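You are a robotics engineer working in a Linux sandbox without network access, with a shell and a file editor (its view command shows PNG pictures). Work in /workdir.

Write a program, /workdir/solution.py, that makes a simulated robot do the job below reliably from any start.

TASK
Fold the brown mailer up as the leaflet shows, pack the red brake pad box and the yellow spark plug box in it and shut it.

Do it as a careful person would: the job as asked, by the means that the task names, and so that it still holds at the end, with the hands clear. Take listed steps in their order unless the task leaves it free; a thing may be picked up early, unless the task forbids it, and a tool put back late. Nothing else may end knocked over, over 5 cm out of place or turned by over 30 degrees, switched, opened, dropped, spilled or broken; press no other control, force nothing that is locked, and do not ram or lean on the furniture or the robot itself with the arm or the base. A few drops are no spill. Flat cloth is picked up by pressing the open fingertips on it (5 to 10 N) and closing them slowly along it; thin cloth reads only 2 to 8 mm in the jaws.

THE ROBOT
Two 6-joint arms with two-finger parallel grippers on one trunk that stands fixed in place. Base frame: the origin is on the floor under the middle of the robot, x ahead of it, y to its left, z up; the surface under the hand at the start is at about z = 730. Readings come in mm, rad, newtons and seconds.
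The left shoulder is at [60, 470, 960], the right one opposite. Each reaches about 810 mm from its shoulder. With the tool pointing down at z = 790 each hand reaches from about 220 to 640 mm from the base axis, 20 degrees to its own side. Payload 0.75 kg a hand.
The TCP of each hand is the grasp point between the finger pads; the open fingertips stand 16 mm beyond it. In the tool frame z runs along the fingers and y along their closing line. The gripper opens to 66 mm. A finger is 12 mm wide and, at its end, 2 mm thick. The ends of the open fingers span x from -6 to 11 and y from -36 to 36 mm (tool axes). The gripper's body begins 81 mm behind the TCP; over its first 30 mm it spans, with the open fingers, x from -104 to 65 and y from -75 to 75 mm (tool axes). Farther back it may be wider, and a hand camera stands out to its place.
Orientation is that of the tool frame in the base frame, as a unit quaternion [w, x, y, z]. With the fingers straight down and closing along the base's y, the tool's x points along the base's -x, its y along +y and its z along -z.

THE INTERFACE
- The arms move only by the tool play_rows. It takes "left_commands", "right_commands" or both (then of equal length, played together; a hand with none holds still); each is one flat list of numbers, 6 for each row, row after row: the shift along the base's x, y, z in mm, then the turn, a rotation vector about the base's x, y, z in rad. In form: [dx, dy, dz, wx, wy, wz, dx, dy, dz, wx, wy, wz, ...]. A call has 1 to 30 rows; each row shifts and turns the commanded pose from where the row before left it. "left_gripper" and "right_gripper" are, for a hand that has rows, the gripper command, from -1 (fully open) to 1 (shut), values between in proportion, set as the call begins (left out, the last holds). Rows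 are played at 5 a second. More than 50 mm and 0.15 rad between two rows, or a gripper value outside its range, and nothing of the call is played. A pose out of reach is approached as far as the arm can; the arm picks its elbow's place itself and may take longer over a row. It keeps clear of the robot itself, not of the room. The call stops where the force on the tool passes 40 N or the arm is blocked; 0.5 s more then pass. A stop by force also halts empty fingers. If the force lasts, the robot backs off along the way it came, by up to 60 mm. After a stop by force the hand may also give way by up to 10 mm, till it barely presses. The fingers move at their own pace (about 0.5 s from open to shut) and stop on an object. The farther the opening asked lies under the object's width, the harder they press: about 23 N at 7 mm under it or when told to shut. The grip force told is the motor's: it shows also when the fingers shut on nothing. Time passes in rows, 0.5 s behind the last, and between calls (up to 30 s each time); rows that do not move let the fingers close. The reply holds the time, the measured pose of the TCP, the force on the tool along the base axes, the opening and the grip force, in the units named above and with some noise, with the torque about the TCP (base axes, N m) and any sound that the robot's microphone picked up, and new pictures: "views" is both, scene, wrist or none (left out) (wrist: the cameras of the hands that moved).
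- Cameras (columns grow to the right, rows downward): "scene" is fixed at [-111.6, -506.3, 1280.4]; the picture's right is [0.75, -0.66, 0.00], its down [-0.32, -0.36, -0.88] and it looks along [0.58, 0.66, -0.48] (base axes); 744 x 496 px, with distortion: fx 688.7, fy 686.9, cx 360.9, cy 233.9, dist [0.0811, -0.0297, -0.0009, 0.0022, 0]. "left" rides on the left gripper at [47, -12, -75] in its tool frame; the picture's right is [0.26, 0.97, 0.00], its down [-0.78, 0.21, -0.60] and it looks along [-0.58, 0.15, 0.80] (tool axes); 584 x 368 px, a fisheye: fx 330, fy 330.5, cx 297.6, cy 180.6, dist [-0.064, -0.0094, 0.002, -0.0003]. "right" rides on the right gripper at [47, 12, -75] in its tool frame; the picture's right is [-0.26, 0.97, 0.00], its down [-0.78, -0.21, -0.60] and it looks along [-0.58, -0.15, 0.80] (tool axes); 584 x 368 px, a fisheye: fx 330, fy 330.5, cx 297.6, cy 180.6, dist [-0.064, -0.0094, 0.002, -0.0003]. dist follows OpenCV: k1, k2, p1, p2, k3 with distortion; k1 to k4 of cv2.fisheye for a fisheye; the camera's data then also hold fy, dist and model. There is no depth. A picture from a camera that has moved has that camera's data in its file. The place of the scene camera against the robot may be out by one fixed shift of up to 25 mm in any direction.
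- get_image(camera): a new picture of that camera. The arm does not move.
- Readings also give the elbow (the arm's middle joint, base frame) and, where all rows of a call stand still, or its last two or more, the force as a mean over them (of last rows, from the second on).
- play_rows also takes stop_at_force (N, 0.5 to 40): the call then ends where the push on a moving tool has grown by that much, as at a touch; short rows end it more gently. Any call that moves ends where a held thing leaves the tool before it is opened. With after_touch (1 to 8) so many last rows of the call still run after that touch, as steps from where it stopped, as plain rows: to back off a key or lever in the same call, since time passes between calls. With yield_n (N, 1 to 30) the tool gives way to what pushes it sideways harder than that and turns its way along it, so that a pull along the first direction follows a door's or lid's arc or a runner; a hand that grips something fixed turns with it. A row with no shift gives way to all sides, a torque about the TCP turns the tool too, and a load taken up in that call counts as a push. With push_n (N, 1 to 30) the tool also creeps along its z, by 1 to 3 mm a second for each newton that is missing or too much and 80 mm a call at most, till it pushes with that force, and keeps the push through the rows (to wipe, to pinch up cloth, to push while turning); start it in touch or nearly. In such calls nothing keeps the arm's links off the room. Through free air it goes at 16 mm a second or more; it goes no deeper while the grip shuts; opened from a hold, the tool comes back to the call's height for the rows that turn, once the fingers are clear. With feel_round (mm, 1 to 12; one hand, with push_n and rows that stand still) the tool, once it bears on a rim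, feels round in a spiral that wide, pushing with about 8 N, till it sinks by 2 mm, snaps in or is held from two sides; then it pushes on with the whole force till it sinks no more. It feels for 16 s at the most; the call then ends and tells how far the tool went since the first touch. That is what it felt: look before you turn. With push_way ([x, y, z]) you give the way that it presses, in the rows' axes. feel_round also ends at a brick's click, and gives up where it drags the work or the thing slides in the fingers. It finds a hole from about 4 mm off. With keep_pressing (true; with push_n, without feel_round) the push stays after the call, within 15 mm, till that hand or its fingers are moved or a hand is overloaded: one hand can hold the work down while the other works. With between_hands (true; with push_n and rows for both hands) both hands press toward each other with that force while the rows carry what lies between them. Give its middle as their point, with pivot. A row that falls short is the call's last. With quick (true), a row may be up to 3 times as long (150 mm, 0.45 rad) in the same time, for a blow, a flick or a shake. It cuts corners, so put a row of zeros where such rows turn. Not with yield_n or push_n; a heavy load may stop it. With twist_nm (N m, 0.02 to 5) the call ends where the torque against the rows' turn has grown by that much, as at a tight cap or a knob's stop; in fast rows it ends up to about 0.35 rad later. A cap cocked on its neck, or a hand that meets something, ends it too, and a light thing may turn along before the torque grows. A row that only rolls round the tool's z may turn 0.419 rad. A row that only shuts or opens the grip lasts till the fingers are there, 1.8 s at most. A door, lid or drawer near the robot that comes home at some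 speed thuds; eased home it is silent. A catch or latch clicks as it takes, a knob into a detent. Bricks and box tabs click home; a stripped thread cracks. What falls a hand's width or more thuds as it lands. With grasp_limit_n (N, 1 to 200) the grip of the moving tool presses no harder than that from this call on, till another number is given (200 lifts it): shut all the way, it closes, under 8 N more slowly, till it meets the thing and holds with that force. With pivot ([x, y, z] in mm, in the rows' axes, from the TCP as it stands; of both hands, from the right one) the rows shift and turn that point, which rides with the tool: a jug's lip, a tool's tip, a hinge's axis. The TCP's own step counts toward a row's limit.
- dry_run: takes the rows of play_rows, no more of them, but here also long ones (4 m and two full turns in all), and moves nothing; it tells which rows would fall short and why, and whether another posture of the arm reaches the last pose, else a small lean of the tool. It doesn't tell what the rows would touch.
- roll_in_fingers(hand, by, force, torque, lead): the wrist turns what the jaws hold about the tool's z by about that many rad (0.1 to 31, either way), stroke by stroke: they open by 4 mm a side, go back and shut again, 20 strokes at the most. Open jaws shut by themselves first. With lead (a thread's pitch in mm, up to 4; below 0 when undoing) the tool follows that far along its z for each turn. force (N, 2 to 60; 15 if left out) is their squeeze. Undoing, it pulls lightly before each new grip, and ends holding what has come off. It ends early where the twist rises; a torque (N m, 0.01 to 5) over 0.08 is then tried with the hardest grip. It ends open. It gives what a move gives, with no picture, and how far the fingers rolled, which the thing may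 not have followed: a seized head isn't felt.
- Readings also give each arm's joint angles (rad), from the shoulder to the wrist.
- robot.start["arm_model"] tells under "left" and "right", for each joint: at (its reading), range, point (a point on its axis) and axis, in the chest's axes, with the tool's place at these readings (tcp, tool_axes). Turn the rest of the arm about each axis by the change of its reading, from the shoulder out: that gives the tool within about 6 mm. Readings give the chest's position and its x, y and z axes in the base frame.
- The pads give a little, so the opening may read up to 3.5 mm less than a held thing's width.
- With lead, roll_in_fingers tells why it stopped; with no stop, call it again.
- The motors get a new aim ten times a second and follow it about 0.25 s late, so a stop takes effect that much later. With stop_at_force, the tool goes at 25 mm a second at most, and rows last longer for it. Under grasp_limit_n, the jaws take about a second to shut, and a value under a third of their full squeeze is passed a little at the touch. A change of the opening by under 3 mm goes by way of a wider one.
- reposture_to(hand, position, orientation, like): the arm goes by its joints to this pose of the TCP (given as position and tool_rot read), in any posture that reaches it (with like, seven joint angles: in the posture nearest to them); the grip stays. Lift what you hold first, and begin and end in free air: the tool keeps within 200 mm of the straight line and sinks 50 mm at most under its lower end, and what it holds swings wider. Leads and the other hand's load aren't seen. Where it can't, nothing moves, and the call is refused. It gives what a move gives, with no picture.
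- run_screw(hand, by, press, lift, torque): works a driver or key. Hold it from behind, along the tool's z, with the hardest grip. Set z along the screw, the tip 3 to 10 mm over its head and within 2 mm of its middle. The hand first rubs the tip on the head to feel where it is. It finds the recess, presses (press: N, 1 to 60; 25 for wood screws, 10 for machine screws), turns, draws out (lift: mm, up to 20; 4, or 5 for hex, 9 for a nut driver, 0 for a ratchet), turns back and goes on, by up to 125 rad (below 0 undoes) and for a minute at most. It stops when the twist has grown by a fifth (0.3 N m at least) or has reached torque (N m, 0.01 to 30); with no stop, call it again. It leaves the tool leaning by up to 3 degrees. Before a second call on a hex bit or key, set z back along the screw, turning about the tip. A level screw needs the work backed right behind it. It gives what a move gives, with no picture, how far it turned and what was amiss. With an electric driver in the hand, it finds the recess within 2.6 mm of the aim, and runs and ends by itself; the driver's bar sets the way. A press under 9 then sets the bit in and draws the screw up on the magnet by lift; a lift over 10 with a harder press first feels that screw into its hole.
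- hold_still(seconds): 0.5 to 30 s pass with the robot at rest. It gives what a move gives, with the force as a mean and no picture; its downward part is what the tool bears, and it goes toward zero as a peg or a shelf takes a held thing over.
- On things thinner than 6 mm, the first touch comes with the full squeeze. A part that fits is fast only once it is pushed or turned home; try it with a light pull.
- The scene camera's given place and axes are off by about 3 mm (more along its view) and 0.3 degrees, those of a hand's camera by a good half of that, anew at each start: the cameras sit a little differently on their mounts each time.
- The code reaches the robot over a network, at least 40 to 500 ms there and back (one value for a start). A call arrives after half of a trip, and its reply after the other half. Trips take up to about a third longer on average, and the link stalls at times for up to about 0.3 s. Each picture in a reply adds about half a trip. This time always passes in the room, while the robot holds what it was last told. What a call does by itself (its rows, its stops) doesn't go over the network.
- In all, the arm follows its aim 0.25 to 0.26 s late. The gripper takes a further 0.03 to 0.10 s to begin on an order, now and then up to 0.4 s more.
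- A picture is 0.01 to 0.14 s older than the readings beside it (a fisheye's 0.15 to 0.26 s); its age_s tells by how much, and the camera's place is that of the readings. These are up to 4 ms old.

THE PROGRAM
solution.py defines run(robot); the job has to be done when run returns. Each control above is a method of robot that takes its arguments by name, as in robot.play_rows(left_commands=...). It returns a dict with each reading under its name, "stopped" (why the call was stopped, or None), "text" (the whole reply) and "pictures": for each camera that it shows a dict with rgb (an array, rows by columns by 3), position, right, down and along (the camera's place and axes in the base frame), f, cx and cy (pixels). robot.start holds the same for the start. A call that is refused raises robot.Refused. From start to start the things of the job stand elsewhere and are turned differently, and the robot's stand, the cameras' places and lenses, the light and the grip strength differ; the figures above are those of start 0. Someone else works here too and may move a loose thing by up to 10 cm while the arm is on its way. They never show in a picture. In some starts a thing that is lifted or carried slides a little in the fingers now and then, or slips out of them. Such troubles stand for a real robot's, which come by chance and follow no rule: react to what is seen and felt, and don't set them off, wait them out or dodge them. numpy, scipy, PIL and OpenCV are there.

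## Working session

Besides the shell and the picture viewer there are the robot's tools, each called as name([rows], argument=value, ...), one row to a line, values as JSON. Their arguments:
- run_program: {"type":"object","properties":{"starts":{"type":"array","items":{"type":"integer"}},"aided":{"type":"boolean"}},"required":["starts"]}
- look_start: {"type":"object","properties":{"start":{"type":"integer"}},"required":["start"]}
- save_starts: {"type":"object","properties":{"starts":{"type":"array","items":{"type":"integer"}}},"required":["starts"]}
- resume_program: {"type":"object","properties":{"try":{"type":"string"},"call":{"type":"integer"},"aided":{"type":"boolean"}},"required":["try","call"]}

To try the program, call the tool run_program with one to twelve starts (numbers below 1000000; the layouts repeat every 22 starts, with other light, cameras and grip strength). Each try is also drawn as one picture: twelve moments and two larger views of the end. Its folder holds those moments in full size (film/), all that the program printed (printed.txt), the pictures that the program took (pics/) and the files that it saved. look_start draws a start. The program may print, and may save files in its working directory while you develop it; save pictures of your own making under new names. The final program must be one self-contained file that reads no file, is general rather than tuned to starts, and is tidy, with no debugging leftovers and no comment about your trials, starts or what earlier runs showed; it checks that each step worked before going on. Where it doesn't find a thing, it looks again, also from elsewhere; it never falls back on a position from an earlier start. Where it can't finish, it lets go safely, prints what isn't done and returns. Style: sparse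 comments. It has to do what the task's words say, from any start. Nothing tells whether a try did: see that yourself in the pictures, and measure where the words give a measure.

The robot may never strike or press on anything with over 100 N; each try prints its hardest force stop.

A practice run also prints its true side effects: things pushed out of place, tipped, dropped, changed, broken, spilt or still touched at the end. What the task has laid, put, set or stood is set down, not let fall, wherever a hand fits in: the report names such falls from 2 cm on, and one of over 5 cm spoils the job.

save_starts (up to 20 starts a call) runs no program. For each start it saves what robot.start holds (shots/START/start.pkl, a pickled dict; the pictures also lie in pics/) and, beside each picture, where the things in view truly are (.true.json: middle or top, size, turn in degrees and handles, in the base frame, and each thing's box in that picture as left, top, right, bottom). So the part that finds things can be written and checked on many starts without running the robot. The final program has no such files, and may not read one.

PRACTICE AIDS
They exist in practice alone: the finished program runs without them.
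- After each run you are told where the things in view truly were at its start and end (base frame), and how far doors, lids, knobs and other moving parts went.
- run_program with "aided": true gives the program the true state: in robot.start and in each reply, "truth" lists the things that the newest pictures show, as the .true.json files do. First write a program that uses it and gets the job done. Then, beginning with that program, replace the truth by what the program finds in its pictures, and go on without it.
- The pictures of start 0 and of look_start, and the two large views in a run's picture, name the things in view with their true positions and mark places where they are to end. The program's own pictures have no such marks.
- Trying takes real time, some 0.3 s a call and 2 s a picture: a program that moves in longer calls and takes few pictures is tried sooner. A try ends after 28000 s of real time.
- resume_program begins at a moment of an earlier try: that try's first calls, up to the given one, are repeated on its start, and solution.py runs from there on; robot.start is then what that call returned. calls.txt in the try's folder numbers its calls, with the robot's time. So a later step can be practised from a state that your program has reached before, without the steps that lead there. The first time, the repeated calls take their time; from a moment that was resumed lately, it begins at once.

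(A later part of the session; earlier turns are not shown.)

View /workdir/tmp/a.png

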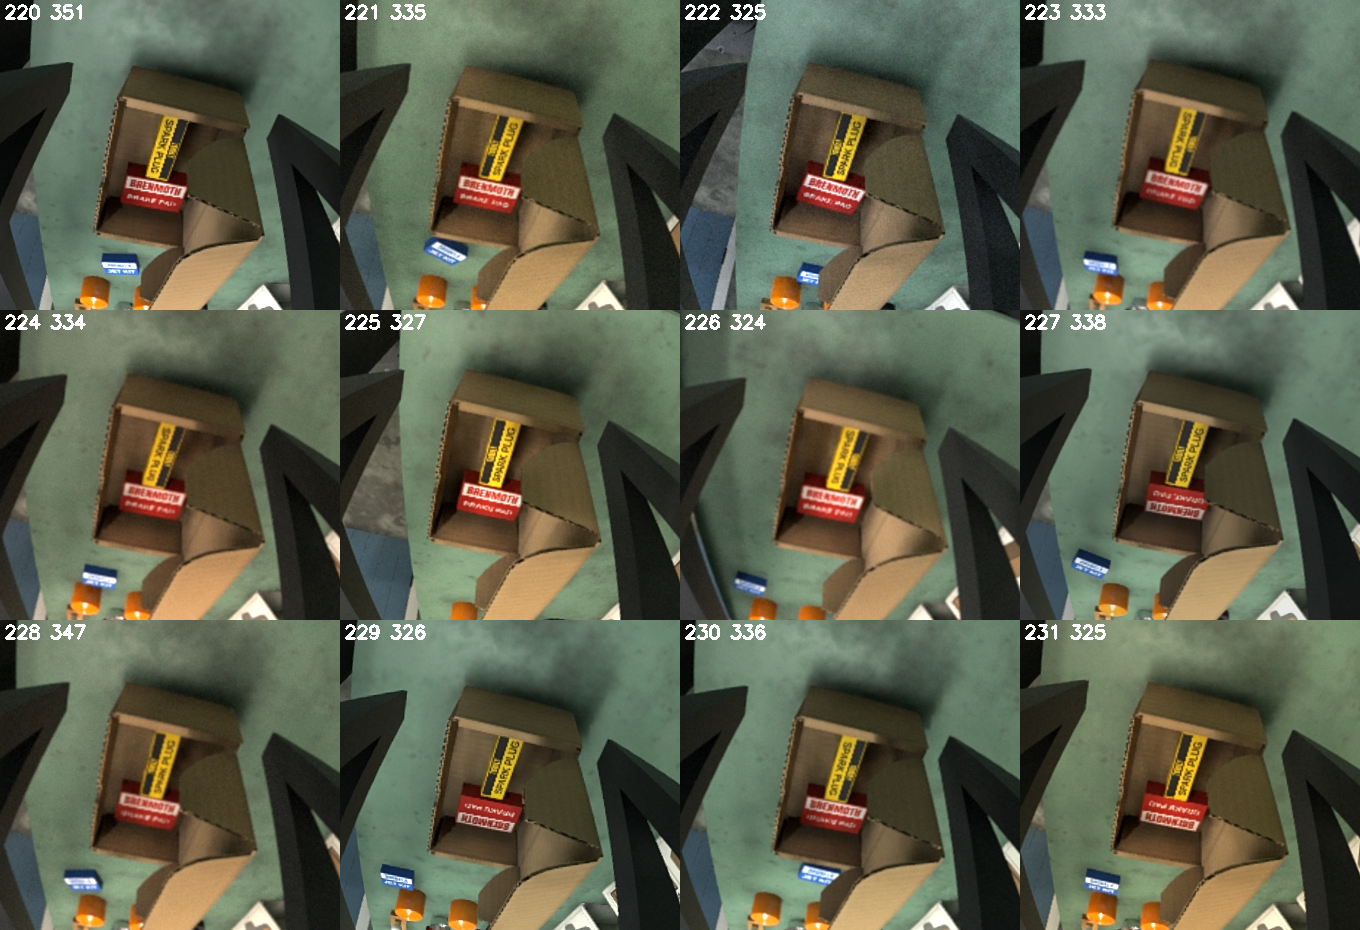

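View /workdir/tmp/b.png

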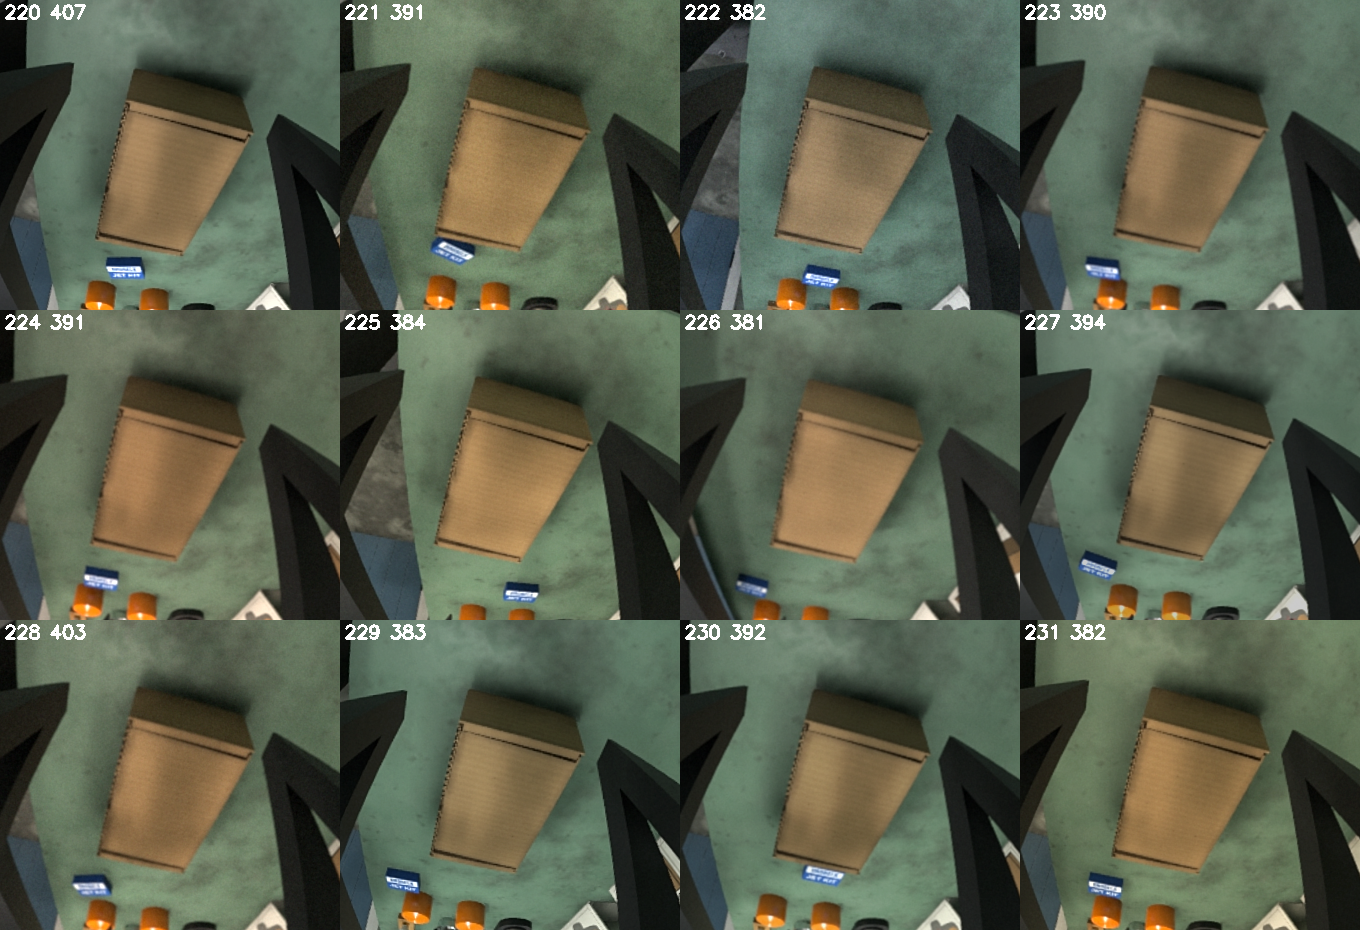

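View /workdir/tmp/c.png

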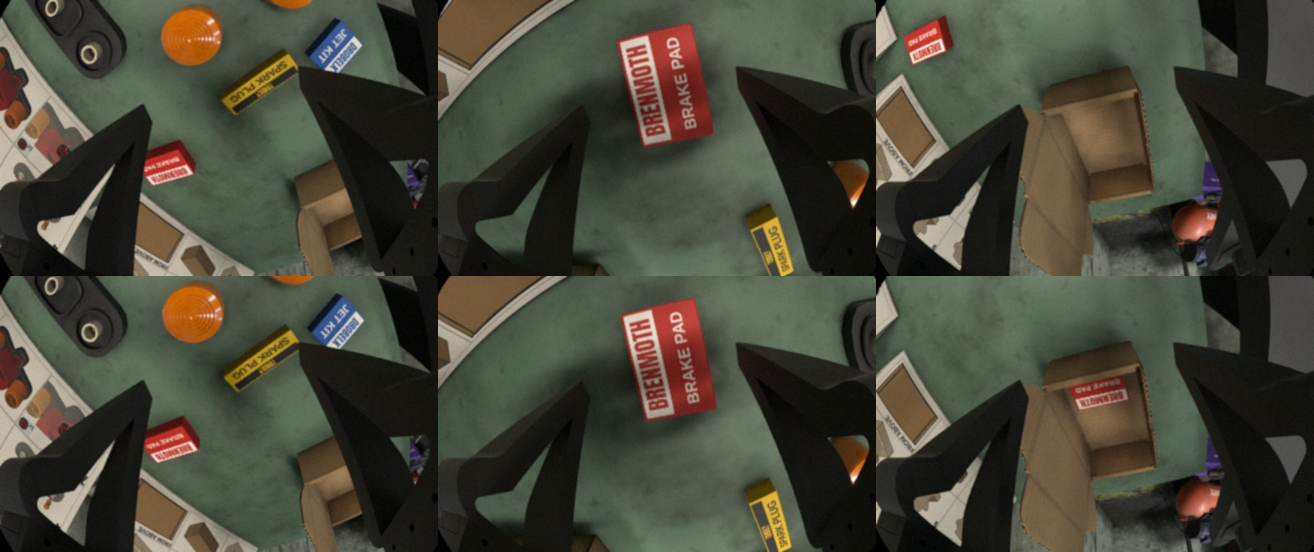

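run_program(starts=[232,233,234,235,236,237,238,239,240,241], aided=false)

```text
start 232: the program ran to its end; ended at 950 s after 332 calls; force stops 0; side effects: none; picture: runs/067_start232/film.png
truly, at the start (base frame, mm): brown mailer middle [328.0, -27.0, 731.0], turned -87.0 degrees; red brake pad box middle [493.0, -239.0, 741.0], turned 5.0 degrees; brown mailer inside top [332.0, -27.0, 733.0], turned -87.0 degrees; yellow spark plug box middle [530.0, -318.0, 741.0], turned -104.0 degrees; round orange lens middle [405.0, -400.0, 754.0], turned -90.0 degrees; round orange lens middle [305.0, -400.0, 754.0], turned -90.0 degrees; blue jet kit box middle [321.0, -304.0, 739.0], turned -75.0 degrees; chrome reflector bowl middle [370.0, -485.0, 741.0], turned -90.0 degrees; brown mailer front wall middle [247.0, -31.0, 731.0], turned to 0.0 degrees (shut 90.0, open 0.0); brown mailer left front ear middle [243.0, 81.0, 731.0], turned to -0.0 degrees (shut 90.0, open 0.0); large white bulb middle [280.0, -517.0, 757.0], turned -90.0 degrees; brown mailer right inner wall middle [336.0, -214.0, 731.0], turned to -0.0 degrees (shut 90.0, open 0.0); brown mailer left outer wall middle [322.0, 95.0, 731.0], turned to -0.0 degrees (shut 90.0, open 0.0); black lamp housing middle [485.0, -535.0, 744.0], turned -90.0 degrees; brown mailer left wall top middle [320.0, 127.0, 731.0], turned to -0.0 degrees (shut 90.0, open 0.0); red reflector button middle [360.0, -557.0, 737.0], turned -90.0 degrees
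truly, at the end (base frame, mm): brown mailer right wall top middle [366.0, -47.0, 789.0], turned to 94.0 degrees (shut 90.0, open 0.0); brown mailer left wall top middle [378.0, 133.0, 789.0], turned to 93.2 degrees (shut 90.0, open 0.0); brown mailer right outer wall middle [365.0, -50.0, 761.0], turned to 89.5 degrees (shut 90.0, open 0.0); brown mailer right lid wing middle [367.0, -39.0, 766.0], turned to 88.9 degrees (shut 90.0, open 0.0); brown mailer left outer wall middle [378.0, 137.0, 761.0], turned to 89.5 degrees (shut 90.0, open 0.0); brown mailer left lid wing middle [378.0, 124.0, 766.0], turned to 91.6 degrees (shut 90.0, open 0.0); brown mailer right inner wall middle [366.0, -43.0, 761.0], turned to 85.2 degrees (shut 90.0, open 0.0); brown mailer left inner wall middle [377.0, 129.0, 761.0], turned to 86.1 degrees (shut 90.0, open 0.0); brown mailer lid middle [372.0, 43.0, 787.0], turned to 91.6 degrees (shut 90.0, open 0.0); brown mailer front wall middle [320.0, 47.0, 760.0], turned to 89.4 degrees (shut 90.0, open 0.0); brown mailer tuck flap middle [323.0, 46.0, 759.0], turned to 87.9 degrees (shut 90.0, open 0.0); brown mailer back wall middle [422.0, 40.0, 761.0], turned to 91.0 degrees (shut 90.0, open 0.0); blue jet kit box middle [321.0, -304.0, 739.0], turned -75.0 degrees; round orange lens middle [305.0, -400.0, 754.0], turned -90.0 degrees; round orange lens middle [405.0, -400.0, 754.0], turned -90.0 degrees; chrome reflector bowl middle [370.0, -485.0, 741.0], turned -90.0 degrees
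truly, parts that move: brown mailer front wall turns from 90 (shut) to 0 (open) degrees: 0 at the start, 0 to 140.9 on the way, 89.4 at the end; brown mailer left front ear turns from 90 (shut) to 0 (open) degrees: -0 at the start, -14.6 to 156.8 on the way, 89.4 at the end; brown mailer right inner wall turns from 90 (shut) to 0 (open) degrees: -0 at the start, -0.1 to 110.9 on the way, 85.2 at the end; brown mailer left outer wall turns from 90 (shut) to 0 (open) degrees: -0 at the start, -0 to 90.4 on the way, 89.5 at the end; brown mailer left wall top turns from 90 (shut) to 0 (open) degrees: -0 at the start, -0.2 to 97.6 on the way, 93.2 at the end; brown mailer right wall top turns from 90 (shut) to 0 (open) degrees: -0 at the start, -0.2 to 98.7 on the way, 94 at the end; brown mailer right outer wall turns from 90 (shut) to 0 (open) degrees: -0 at the start, -0 to 90.4 on the way, 89.5 at the end; brown mailer right front ear turns from 90 (shut) to 0 (open) degrees: -0 at the start, -13.5 to 147.2 on the way, 89.4 at the end

start 233: the program ran to its end; ended at 932 s after 332 calls; force stops 0; side effects: none; picture: runs/067_start233/film.png
truly, at the start (base frame, mm): brown mailer middle [335.0, 69.0, 731.0], turned -78.0 degrees; red brake pad box middle [509.0, -175.0, 741.0], turned -54.0 degrees; brown mailer inside top [339.0, 70.0, 733.0], turned -78.0 degrees; yellow spark plug box middle [380.0, -236.0, 741.0], turned -89.0 degrees; round orange lens middle [405.0, -300.0, 754.0], turned -90.0 degrees; round orange lens middle [305.0, -300.0, 754.0], turned -90.0 degrees; brown mailer right inner wall middle [373.0, -113.0, 731.0], turned to -0.0 degrees (shut 90.0, open 0.0); blue jet kit box middle [260.0, -138.0, 739.0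], turned -97.0 degrees; brown mailer back wall middle [414.0, 86.0, 731.0], turned to -0.0 degrees (shut 90.0, open 0.0); brown mailer right wall top middle [366.0, -82.0, 731.0], turned to -0.0 degrees (shut 90.0, open 0.0); brown mailer front wall middle [256.0, 53.0, 731.0], turned to 0.0 degrees (shut 90.0, open 0.0); brown mailer left outer wall middle [310.0, 189.0, 731.0], turned to -0.0 degrees (shut 90.0, open 0.0); chrome reflector bowl middle [370.0, -385.0, 741.0], turned -90.0 degrees; brown mailer left back ear middle [390.0, 195.0, 731.0], turned to 0.0 degrees (shut 90.0, open 0.0); brown mailer right outer wall middle [360.0, -51.0, 731.0], turned to -0.0 degrees (shut 90.0, open 0.0); brown mailer right back ear middle [435.0, -25.0, 731.0], turned to 0.0 degrees (shut 90.0, open 0.0)
truly, at the end (base frame, mm): brown mailer right wall top middle [361.0, -54.0, 789.0], turned to 94.0 degrees (shut 90.0, open 0.0); brown mailer left wall top middle [378.0, 125.0, 789.0], turned to 93.2 degrees (shut 90.0, open 0.0); brown mailer right outer wall middle [361.0, -58.0, 761.0], turned to 89.5 degrees (shut 90.0, open 0.0); brown mailer left outer wall middle [378.0, 129.0, 761.0], turned to 89.5 degrees (shut 90.0, open 0.0); brown mailer right lid wing middle [363.0, -46.0, 766.0], turned to 91.7 degrees (shut 90.0, open 0.0); brown mailer left lid wing middle [378.0, 116.0, 766.0], turned to 91.8 degrees (shut 90.0, open 0.0); brown mailer right inner wall middle [361.0, -51.0, 761.0], turned to 85.3 degrees (shut 90.0, open 0.0); brown mailer left inner wall middle [378.0, 121.0, 761.0], turned to 86.1 degrees (shut 90.0, open 0.0); blue jet kit box middle [260.0, -138.0, 739.0], turned -97.0 degrees; brown mailer lid middle [370.0, 35.0, 787.0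], turned to 91.4 degrees (shut 90.0, open 0.0); round orange lens middle [305.0, -300.0, 754.0], turned -90.0 degrees; brown mailer front wall middle [318.0, 40.0, 760.0], turned to 89.2 degrees (shut 90.0, open 0.0); brown mailer tuck flap middle [321.0, 40.0, 759.0], turned to 88.2 degrees (shut 90.0, open 0.0); round orange lens middle [405.0, -300.0, 754.0], turned -90.0 degrees; brown mailer back wall middle [420.0, 31.0, 761.0], turned to 91.3 degrees (shut 90.0, open 0.0); chrome reflector bowl middle [370.0, -385.0, 741.0], turned -90.0 degrees
truly, parts that move: brown mailer right inner wall turns from 90 (shut) to 0 (open) degrees: -0 at the start, -0 to 108.9 on the way, 85.3 at the end; brown mailer back wall turns from 90 (shut) to 0 (open) degrees: -0 at the start, -0 to 139.5 on the way, 91.3 at the end; brown mailer right wall top turns from 90 (shut) to 0 (open) degrees: -0 at the start, -0 to 95.8 on the way, 94 at the end; brown mailer front wall turns from 90 (shut) to 0 (open) degrees: 0 at the start, 0 to 139.6 on the way, 89.2 at the end; brown mailer left outer wall turns from 90 (shut) to 0 (open) degrees: -0 at the start, -0 to 90.7 on the way, 89.5 at the end; brown mailer left back ear turns from 90 (shut) to 0 (open) degrees: 0 at the start, -13.5 to 144.2 on the way, 89.5 at the end; brown mailer right outer wall turns from 90 (shut) to 0 (open) degrees: -0 at the start, -0 to 90.4 on the way, 89.5 at the end; brown mailer right back ear turns from 90 (shut) to 0 (open) degrees: 0 at the start, -1.2 to 146.6 on the way, 89.5 at the end

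start 234: the program ran to its end; ended at 1046 s after 333 calls; force stops 0; side effects: none; picture: runs/067_start234/film.png
truly, at the start (base frame, mm): brown mailer middle [358.0, -12.0, 731.0], turned -85.0 degrees; red brake pad box middle [581.0, -228.0, 741.0], turned -62.0 degrees; brown mailer inside top [362.0, -12.0, 733.0], turned -85.0 degrees; yellow spark plug box middle [470.0, -263.0, 741.0], turned 36.0 degrees; round orange lens middle [455.0, -350.0, 754.0], turned -90.0 degrees; brown mailer left outer wall middle [347.0, 110.0, 731.0], turned to -0.0 degrees (shut 90.0, open 0.0); brown mailer left wall top middle [344.0, 142.0, 731.0], turned to -0.0 degrees (shut 90.0, open 0.0); brown mailer left front ear middle [269.0, 93.0, 731.0], turned to -0.0 degrees (shut 90.0, open 0.0); round orange lens middle [355.0, -350.0, 754.0], turned -90.0 degrees; brown mailer left back ear middle [426.0, 107.0, 731.0], turned to 0.0 degrees (shut 90.0, open 0.0); brown mailer left inner wall middle [341.0, 174.0, 731.0], turned to -0.0 degrees (shut 90.0, open 0.0); brown mailer front wall middle [278.0, -19.0, 731.0], turned to 0.0 degrees (shut 90.0, open 0.0); brown mailer back wall middle [438.0, -5.0, 731.0], turned to -0.0 degrees (shut 90.0, open 0.0); blue jet kit box middle [333.0, -276.0, 739.0], turned -87.0 degrees; chrome reflector bowl middle [420.0, -435.0, 741.0], turned -90.0 degrees; brown mailer left lid wing middle [508.0, 105.0, 731.0], turned to 0.0 degrees (shut 90.0, open 0.0)
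truly, at the end (base frame, mm): brown mailer left wall top middle [378.0, 127.0, 789.0], turned to 93.4 degrees (shut 90.0, open 0.0); brown mailer right wall top middle [355.0, -52.0, 789.0], turned to 94.1 degrees (shut 90.0, open 0.0); brown mailer left outer wall middle [378.0, 131.0, 761.0], turned to 89.5 degrees (shut 90.0, open 0.0); brown mailer left lid wing middle [378.0, 118.0, 766.0], turned to 92.2 degrees (shut 90.0, open 0.0); brown mailer left inner wall middle [377.0, 124.0, 761.0], turned to 85.9 degrees (shut 90.0, open 0.0); brown mailer right outer wall middle [354.0, -55.0, 761.0], turned to 89.5 degrees (shut 90.0, open 0.0); brown mailer right lid wing middle [357.0, -44.0, 766.0], turned to 88.9 degrees (shut 90.0, open 0.0); brown mailer right inner wall middle [355.0, -48.0, 761.0], turned to 85.2 degrees (shut 90.0, open 0.0); brown mailer lid middle [367.0, 38.0, 787.0], turned to 91.8 degrees (shut 90.0, open 0.0); brown mailer front wall middle [315.0, 44.0, 760.0], turned to 89.6 degrees (shut 90.0, open 0.0); brown mailer tuck flap middle [318.0, 44.0, 759.0], turned to 87.7 degrees (shut 90.0, open 0.0); blue jet kit box middle [333.0, -276.0, 739.0], turned -87.0 degrees; brown mailer back wall middle [417.0, 31.0, 761.0], turned to 90.9 degrees (shut 90.0, open 0.0); round orange lens middle [355.0, -350.0, 754.0], turned -90.0 degrees; round orange lens middle [455.0, -350.0, 754.0], turned -90.0 degrees; chrome reflector bowl middle [420.0, -435.0, 741.0], turned -90.0 degrees
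truly, parts that move: brown mailer left outer wall turns from 90 (shut) to 0 (open) degrees: -0 at the start, -0 to 90.4 on the way, 89.5 at the end; brown mailer left wall top turns from 90 (shut) to 0 (open) degrees: -0 at the start, -0 to 98.7 on the way, 93.4 at the end; brown mailer left front ear turns from 90 (shut) to 0 (open) degrees: -0 at the start, -14.5 to 158.8 on the way, 89.4 at the end; brown mailer left back ear turns from 90 (shut) to 0 (open) degrees: 0 at the start, -15.6 to 151.9 on the way, 89.5 at the end; brown mailer left inner wall turns from 90 (shut) to 0 (open) degrees: -0 at the start, -0 to 110 on the way, 85.9 at the end; brown mailer front wall turns from 90 (shut) to 0 (open) degrees: 0 at the start, 0 to 140.8 on the way, 89.6 at the end; brown mailer back wall turns from 90 (shut) to 0 (open) degrees: -0 at the start, -0 to 141.5 on the way, 90.9 at the end; brown mailer left lid wing turns from 90 (shut) to 0 (open) degrees: 0 at the start, -0.1 to 154.5 on the way, 92.2 at the end

start 235: the program ran to its end; ended at 1082 s after 382 calls; force stops 0; side effects: none; picture: runs/067_start235/film.png
truly, at the start (base frame, mm): brown mailer middle [378.0, 48.0, 731.0], turned -71.0 degrees; red brake pad box middle [554.0, -180.0, 741.0], turned 178.0 degrees; brown mailer inside top [382.0, 50.0, 733.0], turned -71.0 degrees; yellow spark plug box middle [462.0, -198.0, 741.0], turned 160.0 degrees; round orange lens middle [405.0, -300.0, 754.0], turned -90.0 degrees; black lamp housing middle [485.0, -435.0, 744.0], turned -90.0 degrees; chrome reflector bowl middle [370.0, -385.0, 741.0], turned -90.0 degrees; round orange lens middle [305.0, -300.0, 754.0], turned -90.0 degrees; tail lamp leaflet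 middle [704.0, -430.0, 863.0], turned -90.0 degrees; brown mailer left outer wall middle [337.0, 164.0, 731.0], turned to -0.0 degrees (shut 90.0, open 0.0); brown mailer left front ear middle [266.0, 128.0, 731.0], turned to -0.0 degrees (shut 90.0, open 0.0); brown mailer left wall top middle [327.0, 194.0, 731.0], turned to -0.0 degrees (shut 90.0, open 0.0); red reflector button middle [360.0, -457.0, 737.0], turned -90.0 degrees; brown mailer left back ear middle [415.0, 181.0, 731.0], turned to 0.0 degrees (shut 90.0, open 0.0); brown mailer front wall middle [302.0, 22.0, 731.0], turned to 0.0 degrees (shut 90.0, open 0.0); brown mailer left inner wall middle [316.0, 224.0, 731.0], turned to -0.0 degrees (shut 90.0, open 0.0)
truly, at the end (base frame, mm): brown mailer left wall top middle [390.0, 125.0, 789.0], turned to 93.3 degrees (shut 90.0, open 0.0); brown mailer right wall top middle [360.0, -53.0, 789.0], turned to 93.8 degrees (shut 90.0, open 0.0); brown mailer left outer wall middle [391.0, 128.0, 761.0], turned to 89.5 degrees (shut 90.0, open 0.0); brown mailer left lid wing middle [391.0, 117.0, 766.0], turned to 90.0 degrees (shut 90.0, open 0.0); brown mailer left inner wall middle [390.0, 121.0, 761.0], turned to 86.0 degrees (shut 90.0, open 0.0); brown mailer right outer wall middle [360.0, -56.0, 761.0], turned to 89.5 degrees (shut 90.0, open 0.0); brown mailer right lid wing middle [363.0, -45.0, 766.0], turned to 91.8 degrees (shut 90.0, open 0.0); brown mailer right inner wall middle [361.0, -49.0, 761.0], turned to 85.5 degrees (shut 90.0, open 0.0); blue jet kit box middle [299.0, -159.0, 739.0], turned -64.0 degrees; brown mailer lid middle [376.0, 36.0, 787.0], turned to 92.2 degrees (shut 90.0, open 0.0); round orange lens middle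 [305.0, -300.0, 754.0], turned -90.0 degrees; brown mailer front wall middle [324.0, 45.0, 760.0], turned to 90.0 degrees (shut 90.0, open 0.0); brown mailer tuck flap middle [327.0, 44.0, 759.0], turned to 87.3 degrees (shut 90.0, open 0.0); round orange lens middle [405.0, -300.0, 754.0], turned -90.0 degrees; brown mailer back wall middle [426.0, 27.0, 761.0], turned to 90.5 degrees (shut 90.0, open 0.0); chrome reflector bowl middle [370.0, -385.0, 741.0], turned -90.0 degrees
truly, parts that move: brown mailer left outer wall turns from 90 (shut) to 0 (open) degrees: -0 at the start, -0.4 to 90.4 on the way, 89.5 at the end; brown mailer left front ear turns from 90 (shut) to 0 (open) degrees: -0 at the start, -14.3 to 156.6 on the way, 89.4 at the end; brown mailer left wall top turns from 90 (shut) to 0 (open) degrees: -0 at the start, -0.2 to 98.5 on the way, 93.3 at the end; brown mailer left back ear turns from 90 (shut) to 0 (open) degrees: 0 at the start, -16.1 to 147.3 on the way, 89.4 at the end; brown mailer front wall turns from 90 (shut) to 0 (open) degrees: 0 at the start, 0 to 141.1 on the way, 90 at the end; brown mailer left inner wall turns from 90 (shut) to 0 (open) degrees: -0 at the start, -0.1 to 109 on the way, 86 at the end; brown mailer right front ear turns from 90 (shut) to 0 (open) degrees: -0 at the start, -13.9 to 144.9 on the way, 89.4 at the end; brown mailer right inner wall turns from 90 (shut) to 0 (open) degrees: -0 at the start, -0 to 110.3 on the way, 85.5 at the end

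start 236: the program ran to its end; ended at 981 s after 333 calls; force stops 0; side effects: none; picture: runs/067_start236/film.png
truly, at the start (base frame, mm): brown mailer middle [353.0, 85.0, 731.0], turned -78.0 degrees; red brake pad box middle [458.0, -177.0, 741.0], turned -62.0 degrees; brown mailer inside top [357.0, 86.0, 733.0], turned -78.0 degrees; yellow spark plug box middle [553.0, -247.0, 741.0], turned 168.0 degrees; round orange lens middle [405.0, -300.0, 754.0], turned -90.0 degrees; blue jet kit box middle [325.0, -185.0, 739.0], turned -88.0 degrees; round orange lens middle [305.0, -300.0, 754.0], turned -90.0 degrees; brown mailer front wall middle [274.0, 68.0, 731.0], turned to 0.0 degrees (shut 90.0, open 0.0); brown mailer back wall middle [432.0, 102.0, 731.0], turned to -0.0 degrees (shut 90.0, open 0.0); brown mailer left outer wall middle [327.0, 205.0, 731.0], turned to -0.0 degrees (shut 90.0, open 0.0); brown mailer right inner wall middle [392.0, -97.0, 731.0], turned to -0.0 degrees (shut 90.0, open 0.0); brown mailer left front ear middle [252.0, 178.0, 731.0], turned to -0.0 degrees (shut 90.0, open 0.0); brown mailer left back ear middle [407.0, 212.0, 731.0], turned to 0.0 degrees (shut 90.0, open 0.0); brown mailer right wall top middle [385.0, -66.0, 731.0], turned to -0.0 degrees (shut 90.0, open 0.0); brown mailer left wall top middle [320.0, 237.0, 731.0], turned to -0.0 degrees (shut 90.0, open 0.0); brown mailer right outer wall middle [378.0, -35.0, 731.0], turned to -0.0 degrees (shut 90.0, open 0.0)
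truly, at the end (base frame, mm): brown mailer left wall top middle [389.0, 113.0, 789.0], turned to 92.9 degrees (shut 90.0, open 0.0); brown mailer right wall top middle [373.0, -67.0, 789.0], turned to 93.8 degrees (shut 90.0, open 0.0); brown mailer left outer wall middle [389.0, 116.0, 761.0], turned to 89.5 degrees (shut 90.0, open 0.0); brown mailer left lid wing middle [390.0, 105.0, 766.0], turned to 88.9 degrees (shut 90.0, open 0.0); brown mailer left inner wall middle [388.0, 109.0, 761.0], turned to 86.4 degrees (shut 90.0, open 0.0); brown mailer right outer wall middle [372.0, -70.0, 761.0], turned to 89.5 degrees (shut 90.0, open 0.0); brown mailer right lid wing middle [376.0, -59.0, 766.0], turned to 89.5 degrees (shut 90.0, open 0.0); brown mailer right inner wall middle [373.0, -63.0, 761.0], turned to 85.4 degrees (shut 90.0, open 0.0); blue jet kit box middle [325.0, -185.0, 739.0], turned -88.0 degrees; brown mailer lid middle [382.0, 23.0, 787.0], turned to 92.9 degrees (shut 90.0, open 0.0); round orange lens middle [305.0, -300.0, 754.0], turned -90.0 degrees; round orange lens middle [405.0, -300.0, 754.0], turned -90.0 degrees; brown mailer front wall middle [330.0, 27.0, 760.0], turned to 90.8 degrees (shut 90.0, open 0.0); brown mailer tuck flap middle [333.0, 27.0, 759.0], turned to 86.5 degrees (shut 90.0, open 0.0); brown mailer back wall middle [432.0, 18.0, 761.0], turned to 89.7 degrees (shut 90.0, open 0.0); chrome reflector bowl middle [370.0, -385.0, 741.0], turned -90.0 degrees
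truly, parts that move: brown mailer front wall turns from 90 (shut) to 0 (open) degrees: 0 at the start, 0 to 141.1 on the way, 90.8 at the end; brown mailer back wall turns from 90 (shut) to 0 (open) degrees: -0 at the start, -0 to 141.3 on the way, 89.7 at the end; brown mailer left outer wall turns from 90 (shut) to 0 (open) degrees: -0 at the start, -0 to 90.6 on the way, 89.5 at the end; brown mailer right inner wall turns from 90 (shut) to 0 (open) degrees: -0 at the start, -0 to 110.4 on the way, 85.4 at the end; brown mailer left front ear turns from 90 (shut) to 0 (open) degrees: -0 at the start, -14.8 to 155.1 on the way, 89.4 at the end; brown mailer left back ear turns from 90 (shut) to 0 (open) degrees: 0 at the start, -15 to 152.9 on the way, 89.4 at the end; brown mailer right wall top turns from 90 (shut) to 0 (open) degrees: -0 at the start, -0 to 96.8 on the way, 93.8 at the end; brown mailer left wall top turns from 90 (shut) to 0 (open) degrees: -0 at the start, -0 to 97.5 on the way, 92.9 at the end

start 237: the program ran to its end; ended at 975 s after 344 calls; force stops 0; side effects: none; picture: runs/067_start237/film.png
truly, at the start (base frame, mm): brown mailer middle [315.0, 51.0, 731.0], turned -73.0 degrees; red brake pad box middle [520.0, -258.0, 741.0], turned 105.0 degrees; brown mailer inside top [318.0, 52.0, 733.0], turned -73.0 degrees; yellow spark plug box middle [386.0, -218.0, 741.0], turned -84.0 degrees; round orange lens middle [405.0, -300.0, 754.0], turned -90.0 degrees; round orange lens middle [305.0, -300.0, 754.0], turned -90.0 degrees; chrome reflector bowl middle [370.0, -385.0, 741.0], turned -90.0 degrees; brown mailer back wall middle [392.0, 75.0, 731.0], turned to -0.0 degrees (shut 90.0, open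 0.0); large white bulb middle [280.0, -417.0, 757.0], turned -90.0 degrees; black lamp housing middle [485.0, -435.0, 744.0], turned -90.0 degrees; brown mailer left back ear middle [357.0, 182.0, 731.0], turned to 0.0 degrees (shut 90.0, open 0.0); brown mailer left outer wall middle [279.0, 168.0, 731.0], turned to -0.0 degrees (shut 90.0, open 0.0); red reflector button middle [360.0, -457.0, 737.0], turned -90.0 degrees; brown mailer front wall middle [238.0, 28.0, 731.0], turned to 0.0 degrees (shut 90.0, open 0.0); brown mailer left wall top middle [269.0, 199.0, 731.0], turned to -0.0 degrees (shut 90.0, open 0.0); brown mailer right inner wall middle [369.0, -127.0, 731.0], turned to -0.0 degrees (shut 90.0, open 0.0)
truly, at the end (base frame, mm): brown mailer left wall top middle [370.0, 127.0, 789.0], turned to 93.0 degrees (shut 90.0, open 0.0); brown mailer right wall top middle [345.0, -52.0, 789.0], turned to 93.4 degrees (shut 90.0, open 0.0); brown mailer left outer wall middle [371.0, 130.0, 761.0], turned to 89.5 degrees (shut 90.0, open 0.0); brown mailer left lid wing middle [371.0, 118.0, 766.0], turned to 90.4 degrees (shut 90.0, open 0.0); brown mailer right outer wall middle [344.0, -55.0, 761.0], turned to 89.5 degrees (shut 90.0, open 0.0); brown mailer right lid wing middle [348.0, -44.0, 766.0], turned to 88.9 degrees (shut 90.0, open 0.0); brown mailer left inner wall middle [370.0, 123.0, 761.0], turned to 86.3 degrees (shut 90.0, open 0.0); brown mailer right inner wall middle [345.0, -48.0, 761.0], turned to 85.9 degrees (shut 90.0, open 0.0); blue jet kit box middle [268.0, -165.0, 739.0], turned -87.0 degrees; brown mailer lid middle [359.0, 37.0, 787.0], turned to 92.2 degrees (shut 90.0, open 0.0); round orange lens middle [305.0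, -300.0, 754.0], turned -90.0 degrees; brown mailer front wall middle [307.0, 45.0, 760.0], turned to 90.0 degrees (shut 90.0, open 0.0); brown mailer tuck flap middle [310.0, 44.0, 759.0], turned to 87.3 degrees (shut 90.0, open 0.0); brown mailer back wall middle [408.0, 30.0, 761.0], turned to 90.5 degrees (shut 90.0, open 0.0); round orange lens middle [405.0, -300.0, 754.0], turned -90.0 degrees; chrome reflector bowl middle [370.0, -385.0, 741.0], turned -90.0 degrees
truly, parts that move: brown mailer back wall turns from 90 (shut) to 0 (open) degrees: -0 at the start, -0 to 139.5 on the way, 90.5 at the end; brown mailer left back ear turns from 90 (shut) to 0 (open) degrees: 0 at the start, -13.6 to 149.5 on the way, 89.4 at the end; brown mailer left outer wall turns from 90 (shut) to 0 (open) degrees: -0 at the start, -0 to 90.4 on the way, 89.5 at the end; brown mailer front wall turns from 90 (shut) to 0 (open) degrees: 0 at the start, 0 to 139.7 on the way, 90 at the end; brown mailer left wall top turns from 90 (shut) to 0 (open) degrees: -0 at the start, -0 to 94.8 on the way, 93 at the end; brown mailer right inner wall turns from 90 (shut) to 0 (open) degrees: -0 at the start, -0 to 109.2 on the way, 85.9 at the end; brown mailer right wall top turns from 90 (shut) to 0 (open) degrees: -0 at the start, -0 to 96.4 on the way, 93.4 at the end; brown mailer right front ear turns from 90 (shut) to 0 (open) degrees: -0 at the start, -10.6 to 156.3 on the way, 89.4 at the end

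start 238: the program ran to its end; ended at 994 s after 329 calls; force stops 0; side effects: none; picture: runs/067_start238/film.png
truly, at the start (base frame, mm): brown mailer middle [366.0, 47.0, 731.0], turned -75.0 degrees; red brake pad box middle [520.0, -260.0, 741.0], turned -93.0 degrees; brown mailer inside top [370.0, 48.0, 733.0], turned -75.0 degrees; yellow spark plug box middle [547.0, -140.0, 741.0], turned 61.0 degrees; brown mailer left back ear middle [414.0, 176.0, 731.0], turned to 0.0 degrees (shut 90.0, open 0.0); round orange lens middle [405.0, -300.0, 754.0], turned -90.0 degrees; brown mailer left outer wall middle [335.0, 166.0, 731.0], turned to -0.0 degrees (shut 90.0, open 0.0); round orange lens middle [305.0, -300.0, 754.0], turned -90.0 degrees; brown mailer left wall top middle [326.0, 197.0, 731.0], turned to -0.0 degrees (shut 90.0, open 0.0); blue jet kit box middle [284.0, -192.0, 739.0], turned -91.0 degrees; brown mailer right inner wall middle [414.0, -133.0, 731.0], turned to -0.0 degrees (shut 90.0, open 0.0); brown mailer back wall middle [444.0, 68.0, 731.0], turned to -0.0 degrees (shut 90.0, open 0.0); brown mailer left inner wall middle [318.0, 228.0, 731.0], turned to -0.0 degrees (shut 90.0, open 0.0); brown mailer right wall top middle [406.0, -102.0, 731.0], turned to -0.0 degrees (shut 90.0, open 0.0); brown mailer left lid wing middle [494.0, 188.0, 731.0], turned to 0.0 degrees (shut 90.0, open 0.0); brown mailer left front ear middle [261.0, 136.0, 731.0], turned to -0.0 degrees (shut 90.0, open 0.0)
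truly, at the end (base frame, mm): brown mailer right wall top middle [373.0, -50.0, 789.0], turned to 94.1 degrees (shut 90.0, open 0.0); brown mailer left wall top middle [380.0, 131.0, 789.0], turned to 93.3 degrees (shut 90.0, open 0.0); brown mailer right outer wall middle [373.0, -53.0, 761.0], turned to 89.5 degrees (shut 90.0, open 0.0); brown mailer right lid wing middle [375.0, -42.0, 766.0], turned to 90.0 degrees (shut 90.0, open 0.0); brown mailer left outer wall middle [380.0, 134.0, 761.0], turned to 89.5 degrees (shut 90.0, open 0.0); brown mailer left lid wing middle [381.0, 122.0, 766.0], turned to 91.7 degrees (shut 90.0, open 0.0); brown mailer right inner wall middle [373.0, -46.0, 761.0], turned to 85.2 degrees (shut 90.0, open 0.0); brown mailer left inner wall middle [380.0, 127.0, 761.0], turned to 85.9 degrees (shut 90.0, open 0.0); blue jet kit box middle [284.0, -192.0, 739.0], turned -91.0 degrees; brown mailer lid middle [377.0, 40.0, 787.0], turned to 91.6 degrees (shut 90.0, open 0.0); round orange lens middle [305.0, -300.0, 754.0], turned -90.0 degrees; brown mailer front wall middle [325.0, 43.0, 760.0], turned to 89.4 degrees (shut 90.0, open 0.0); brown mailer tuck flap middle [328.0, 42.0, 759.0], turned to 87.9 degrees (shut 90.0, open 0.0); round orange lens middle [405.0, -300.0, 754.0], turned -90.0 degrees; brown mailer back wall middle [428.0, 38.0, 761.0], turned to 91.1 degrees (shut 90.0, open 0.0); chrome reflector bowl middle [370.0, -385.0, 741.0], turned -90.0 degrees
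truly, parts that move: brown mailer left back ear turns from 90 (shut) to 0 (open) degrees: 0 at the start, -13.8 to 141.3 on the way, 89.5 at the end; brown mailer left outer wall turns from 90 (shut) to 0 (open) degrees: -0 at the start, -0 to 90.4 on the way, 89.5 at the end; brown mailer left wall top turns from 90 (shut) to 0 (open) degrees: -0 at the start, -0.1 to 98.4 on the way, 93.3 at the end; brown mailer right inner wall turns from 90 (shut) to 0 (open) degrees: -0 at the start, -0 to 109.5 on the way, 85.2 at the end; brown mailer back wall turns from 90 (shut) to 0 (open) degrees: -0 at the start, -0 to 139.9 on the way, 91.1 at the end; brown mailer left inner wall turns from 90 (shut) to 0 (open) degrees: -0 at the start, -0 to 109.3 on the way, 85.9 at the end; brown mailer right wall top turns from 90 (shut) to 0 (open) degrees: -0 at the start, -0 to 98 on the way, 94.1 at the end; brown mailer left lid wing turns from 90 (shut) to 0 (open) degrees: 0 at the start, -0.7 to 155.1 on the way, 91.7 at the end

start 239: the program ran to its end; ended at 1058 s after 368 calls; force stops 0; side effects: none; picture: runs/067_start239/film.png
truly, at the start (base frame, mm): brown mailer middle [292.0, -18.0, 731.0], turned -108.0 degrees; red brake pad box middle [461.0, -256.0, 741.0], turned -98.0 degrees; brown mailer inside top [295.0, -19.0, 733.0], turned -108.0 degrees; yellow spark plug box middle [346.0, -253.0, 741.0], turned -89.0 degrees; round orange lens middle [355.0, -350.0, 754.0], turned -90.0 degrees; round orange lens middle [255.0, -350.0, 754.0], turned -90.0 degrees; chrome reflector bowl middle [320.0, -435.0, 741.0], turned -90.0 degrees; blue jet kit box middle [249.0, -268.0, 739.0], turned -83.0 degrees; black lamp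 housing middle [435.0, -485.0, 744.0], turned -90.0 degrees; large white bulb middle [230.0, -467.0, 757.0], turned -90.0 degrees; red reflector button middle [310.0, -507.0, 737.0], turned -90.0 degrees; brown mailer right lid wing middle [411.0, -166.0, 731.0], turned to 0.0 degrees (shut 90.0, open 0.0); brown mailer right back ear middle [332.0, -149.0, 731.0], turned to 0.0 degrees (shut 90.0, open 0.0); small orange bulb middle [230.0, -515.0, 754.0], turned -90.0 degrees; brown mailer right inner wall middle [233.0, -195.0, 731.0], turned to -0.0 degrees (shut 90.0, open 0.0); brown mailer right wall top middle [243.0, -165.0, 731.0], turned to -0.0 degrees (shut 90.0, open 0.0)
truly, at the end (base frame, mm): brown mailer right wall top middle [363.0, -51.0, 789.0], turned to 94.2 degrees (shut 90.0, open 0.0); brown mailer left wall top middle [378.0, 128.0, 789.0], turned to 92.9 degrees (shut 90.0, open 0.0); brown mailer right outer wall middle [363.0, -55.0, 761.0], turned to 89.5 degrees (shut 90.0, open 0.0); brown mailer right lid wing middle [366.0, -44.0, 766.0], turned to 88.9 degrees (shut 90.0, open 0.0); brown mailer left outer wall middle [379.0, 132.0, 761.0], turned to 89.5 degrees (shut 90.0, open 0.0); brown mailer left lid wing middle [380.0, 120.0, 766.0], turned to 88.9 degrees (shut 90.0, open 0.0); brown mailer right inner wall middle [363.0, -48.0, 761.0], turned to 85.1 degrees (shut 90.0, open 0.0); brown mailer left inner wall middle [378.0, 124.0, 761.0], turned to 86.4 degrees (shut 90.0, open 0.0); brown mailer lid middle [372.0, 38.0, 787.0], turned to 92.4 degrees (shut 90.0, open 0.0); brown mailer front wall middle [320.0, 43.0, 760.0], turned to 90.2 degrees (shut 90.0, open 0.0); brown mailer tuck flap middle [323.0, 42.0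, 759.0], turned to 87.1 degrees (shut 90.0, open 0.0); blue jet kit box middle [249.0, -268.0, 739.0], turned -83.0 degrees; brown mailer back wall middle [422.0, 34.0, 761.0], turned to 90.3 degrees (shut 90.0, open 0.0); round orange lens middle [355.0, -350.0, 754.0], turned -90.0 degrees; round orange lens middle [255.0, -350.0, 754.0], turned -90.0 degrees; chrome reflector bowl middle [320.0, -435.0, 741.0], turned -90.0 degrees
truly, parts that move: brown mailer right lid wing turns from 90 (shut) to 0 (open) degrees: 0 at the start, -4.9 to 154.2 on the way, 88.9 at the end; brown mailer right back ear turns from 90 (shut) to 0 (open) degrees: 0 at the start, -1.2 to 149.2 on the way, 89.4 at the end; brown mailer right inner wall turns from 90 (shut) to 0 (open) degrees: -0 at the start, -0 to 109.7 on the way, 85.1 at the end; brown mailer right wall top turns from 90 (shut) to 0 (open) degrees: -0 at the start, -0 to 98.4 on the way, 94.2 at the end; brown mailer right outer wall turns from 90 (shut) to 0 (open) degrees: -0 at the start, -0.1 to 90.4 on the way, 89.5 at the end; brown mailer right front ear turns from 90 (shut) to 0 (open) degrees: -0 at the start, -12.8 to 149.3 on the way, 89.4 at the end; brown mailer back wall turns from 90 (shut) to 0 (open) degrees: -0 at the start, -0 to 141.5 on the way, 90.3 at the end; brown mailer front wall turns from 90 (shut) to 0 (open) degrees: 0 at the start, -0.2 to 140.6 on the way, 90.2 at the end
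red box: the right hand has lost its hold

start 240: the program ran to its end; ended at 992 s after 343 calls; force stops 0; side effects: none; picture: runs/067_start240/film.png
truly, at the start (base frame, mm): brown mailer middle [345.0, 72.0, 731.0], turned -109.0 degrees; red brake pad box middle [519.0, -231.0, 741.0], turned 104.0 degrees; brown mailer inside top [349.0, 71.0, 733.0], turned -109.0 degrees; yellow spark plug box middle [537.0, -140.0, 741.0], turned 107.0 degrees; brown mailer back wall middle [421.0, 45.0, 731.0], turned to -0.0 degrees (shut 90.0, open 0.0); brown mailer left back ear middle [457.0, 152.0, 731.0], turned to 0.0 degrees (shut 90.0, open 0.0); brown mailer left outer wall middle [386.0, 187.0, 731.0], turned to -0.0 degrees (shut 90.0, open 0.0); brown mailer left wall top middle [396.0, 218.0, 731.0], turned to -0.0 degrees (shut 90.0, open 0.0); brown mailer lid middle [495.0, 19.0, 731.0], turned to -0.0 degrees (shut 90.0, open 0.0); brown mailer left lid wing middle [530.0, 116.0, 731.0], turned to 0.0 degrees (shut 90.0, open 0.0); brown mailer front wall middle [269.0, 99.0, 731.0], turned to 0.0 degrees (shut 90.0, open 0.0); brown mailer left front ear middle [308.0, 204.0, 731.0], turned to -0.0 degrees (shut 90.0, open 0.0); brown mailer left inner wall middle [407.0, 248.0, 731.0], turned to -0.0 degrees (shut 90.0, open 0.0); brown mailer right back ear middle [382.0, -60.0, 731.0], turned to 0.0 degrees (shut 90.0, open 0.0); brown mailer right outer wall middle [304.0, -44.0, 731.0], turned to -0.0 degrees (shut 90.0, open 0.0); brown mailer right lid wing middle [461.0, -78.0, 731.0], turned to 0.0 degrees (shut 90.0, open 0.0)
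truly, at the end (base frame, mm): brown mailer left wall top middle [395.0, 122.0, 789.0], turned to 93.1 degrees (shut 90.0, open 0.0); brown mailer right wall top middle [372.0, -57.0, 789.0], turned to 94.1 degrees (shut 90.0, open 0.0); brown mailer left outer wall middle [395.0, 126.0, 761.0], turned to 89.5 degrees (shut 90.0, open 0.0); brown mailer left lid wing middle [395.0, 114.0, 766.0], turned to 91.5 degrees (shut 90.0, open 0.0); brown mailer right outer wall middle [372.0, -60.0, 761.0], turned to 89.5 degrees (shut 90.0, open 0.0); brown mailer right lid wing middle [374.0, -49.0, 766.0], turned to 88.9 degrees (shut 90.0, open 0.0); brown mailer left inner wall middle [395.0, 119.0, 761.0], turned to 86.2 degrees (shut 90.0, open 0.0); brown mailer right inner wall middle [373.0, -53.0, 761.0], turned to 85.2 degrees (shut 90.0, open 0.0); blue jet kit box middle [272.0, -208.0, 739.0], turned -56.0 degrees; brown mailer lid middle [384.0, 33.0, 787.0], turned to 91.7 degrees (shut 90.0, open 0.0); round orange lens middle [305.0, -300.0, 754.0], turned -90.0 degrees; brown mailer front wall middle [332.0, 40.0, 760.0], turned to 89.5 degrees (shut 90.0, open 0.0); brown mailer tuck flap middle [335.0, 39.0, 759.0], turned to 87.8 degrees (shut 90.0, open 0.0); round orange lens middle [405.0, -300.0, 754.0], turned -90.0 degrees; brown mailer back wall middle [434.0, 26.0, 761.0], turned to 91.0 degrees (shut 90.0, open 0.0); chrome reflector bowl middle [370.0, -385.0, 741.0], turned -90.0 degrees
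truly, parts that move: brown mailer back wall turns from 90 (shut) to 0 (open) degrees: -0 at the start, -0 to 141.3 on the way, 91 at the end; brown mailer left back ear turns from 90 (shut) to 0 (open) degrees: 0 at the start, -15 to 145.9 on the way, 89.4 at the end; brown mailer left outer wall turns from 90 (shut) to 0 (open) degrees: -0 at the start, -0.2 to 90.4 on the way, 89.5 at the end; brown mailer left wall top turns from 90 (shut) to 0 (open) degrees: -0 at the start, -0 to 98.6 on the way, 93.1 at the end; brown mailer lid turns from 90 (shut) to 0 (open) degrees: -0 at the start, -6.5 to 91.7 on the way, 91.7 at the end; brown mailer left lid wing turns from 90 (shut) to 0 (open) degrees: 0 at the start, -0.3 to 153.4 on the way, 91.5 at the end; brown mailer front wall turns from 90 (shut) to 0 (open) degrees: 0 at the start, 0 to 141.3 on the way, 89.5 at the end; brown mailer left front ear turns from 90 (shut) to 0 (open) degrees: -0 at the start, -15.4 to 149.4 on the way, 89.4 at the end

start 241: the program ran to its end; ended at 1033 s after 331 calls; force stops 0; side effects: none; picture: runs/067_start241/film.png
truly, at the start (base frame, mm): brown mailer middle [309.0, 44.0, 731.0], turned -83.0 degrees; red brake pad box middle [522.0, -159.0, 741.0], turned 66.0 degrees; brown mailer inside top [313.0, 45.0, 733.0], turned -83.0 degrees; yellow spark plug box middle [503.0, -260.0, 741.0], turned -50.0 degrees; round orange lens middle [405.0, -300.0, 754.0], turned -90.0 degrees; blue jet kit box middle [343.0, -224.0, 739.0], turned -82.0 degrees; round orange lens middle [305.0, -300.0, 754.0], turned -90.0 degrees; brown mailer right inner wall middle [333.0, -141.0, 731.0], turned to -0.0 degrees (shut 90.0, open 0.0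); brown mailer right wall top middle [329.0, -109.0, 731.0], turned to -0.0 degrees (shut 90.0, open 0.0); brown mailer right outer wall middle [325.0, -77.0, 731.0], turned to -0.0 degrees (shut 90.0, open 0.0); brown mailer right back ear middle [402.0, -58.0, 731.0], turned to 0.0 degrees (shut 90.0, open 0.0); brown mailer left outer wall middle [294.0, 166.0, 731.0], turned to -0.0 degrees (shut 90.0, open 0.0); brown mailer back wall middle [389.0, 54.0, 731.0], turned to -0.0 degrees (shut 90.0, open 0.0); brown mailer left back ear middle [374.0, 166.0, 731.0], turned to 0.0 degrees (shut 90.0, open 0.0); chrome reflector bowl middle [370.0, -385.0, 741.0], turned -90.0 degrees; brown mailer right front ear middle [245.0, -77.0, 731.0], turned to -0.0 degrees (shut 90.0, open 0.0)
truly, at the end (base frame, mm): brown mailer left wall top middle [381.0, 130.0, 789.0], turned to 93.0 degrees (shut 90.0, open 0.0); brown mailer right wall top middle [364.0, -50.0, 789.0], turned to 93.8 degrees (shut 90.0, open 0.0); brown mailer left outer wall middle [381.0, 133.0, 761.0], turned to 89.5 degrees (shut 90.0, open 0.0); brown mailer left lid wing middle [381.0, 122.0, 766.0], turned to 90.5 degrees (shut 90.0, open 0.0); brown mailer right outer wall middle [364.0, -53.0, 761.0], turned to 89.5 degrees (shut 90.0, open 0.0); brown mailer right lid wing middle [366.0, -41.0, 766.0], turned to 91.0 degrees (shut 90.0, open 0.0); brown mailer left inner wall middle [381.0, 126.0, 761.0], turned to 86.3 degrees (shut 90.0, open 0.0); brown mailer right inner wall middle [364.0, -46.0, 761.0], turned to 85.5 degrees (shut 90.0, open 0.0); blue jet kit box middle [343.0, -224.0, 739.0], turned -82.0 degrees; brown mailer lid middle [373.0, 40.0, 787.0], turned to 91.7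 degrees (shut 90.0, open 0.0); brown mailer front wall middle [321.0, 45.0, 760.0], turned to 89.5 degrees (shut 90.0, open 0.0); brown mailer tuck flap middle [324.0, 45.0, 759.0], turned to 87.9 degrees (shut 90.0, open 0.0); round orange lens middle [305.0, -300.0, 754.0], turned -90.0 degrees; round orange lens middle [405.0, -300.0, 754.0], turned -90.0 degrees; brown mailer back wall middle [423.0, 35.0, 761.0], turned to 91.0 degrees (shut 90.0, open 0.0); chrome reflector bowl middle [370.0, -385.0, 741.0], turned -90.0 degrees
truly, parts that move: brown mailer right inner wall turns from 90 (shut) to 0 (open) degrees: -0 at the start, -0.2 to 108.8 on the way, 85.5 at the end; brown mailer right wall top turns from 90 (shut) to 0 (open) degrees: -0 at the start, -0.3 to 98.6 on the way, 93.8 at the end; brown mailer right outer wall turns from 90 (shut) to 0 (open) degrees: -0 at the start, -0 to 90.5 on the way, 89.5 at the end; brown mailer right back ear turns from 90 (shut) to 0 (open) degrees: 0 at the start, -1.2 to 147.2 on the way, 89.5 at the end; brown mailer left outer wall turns from 90 (shut) to 0 (open) degrees: -0 at the start, -0 to 90.4 on the way, 89.5 at the end; brown mailer back wall turns from 90 (shut) to 0 (open) degrees: -0 at the start, -0 to 139.9 on the way, 91 at the end; brown mailer left back ear turns from 90 (shut) to 0 (open) degrees: 0 at the start, -13.9 to 151.6 on the way, 89.5 at the end; brown mailer right front ear turns from 90 (shut) to 0 (open) degrees: -0 at the start, -11.6 to 153.2 on the way, 89.4 at the end
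```

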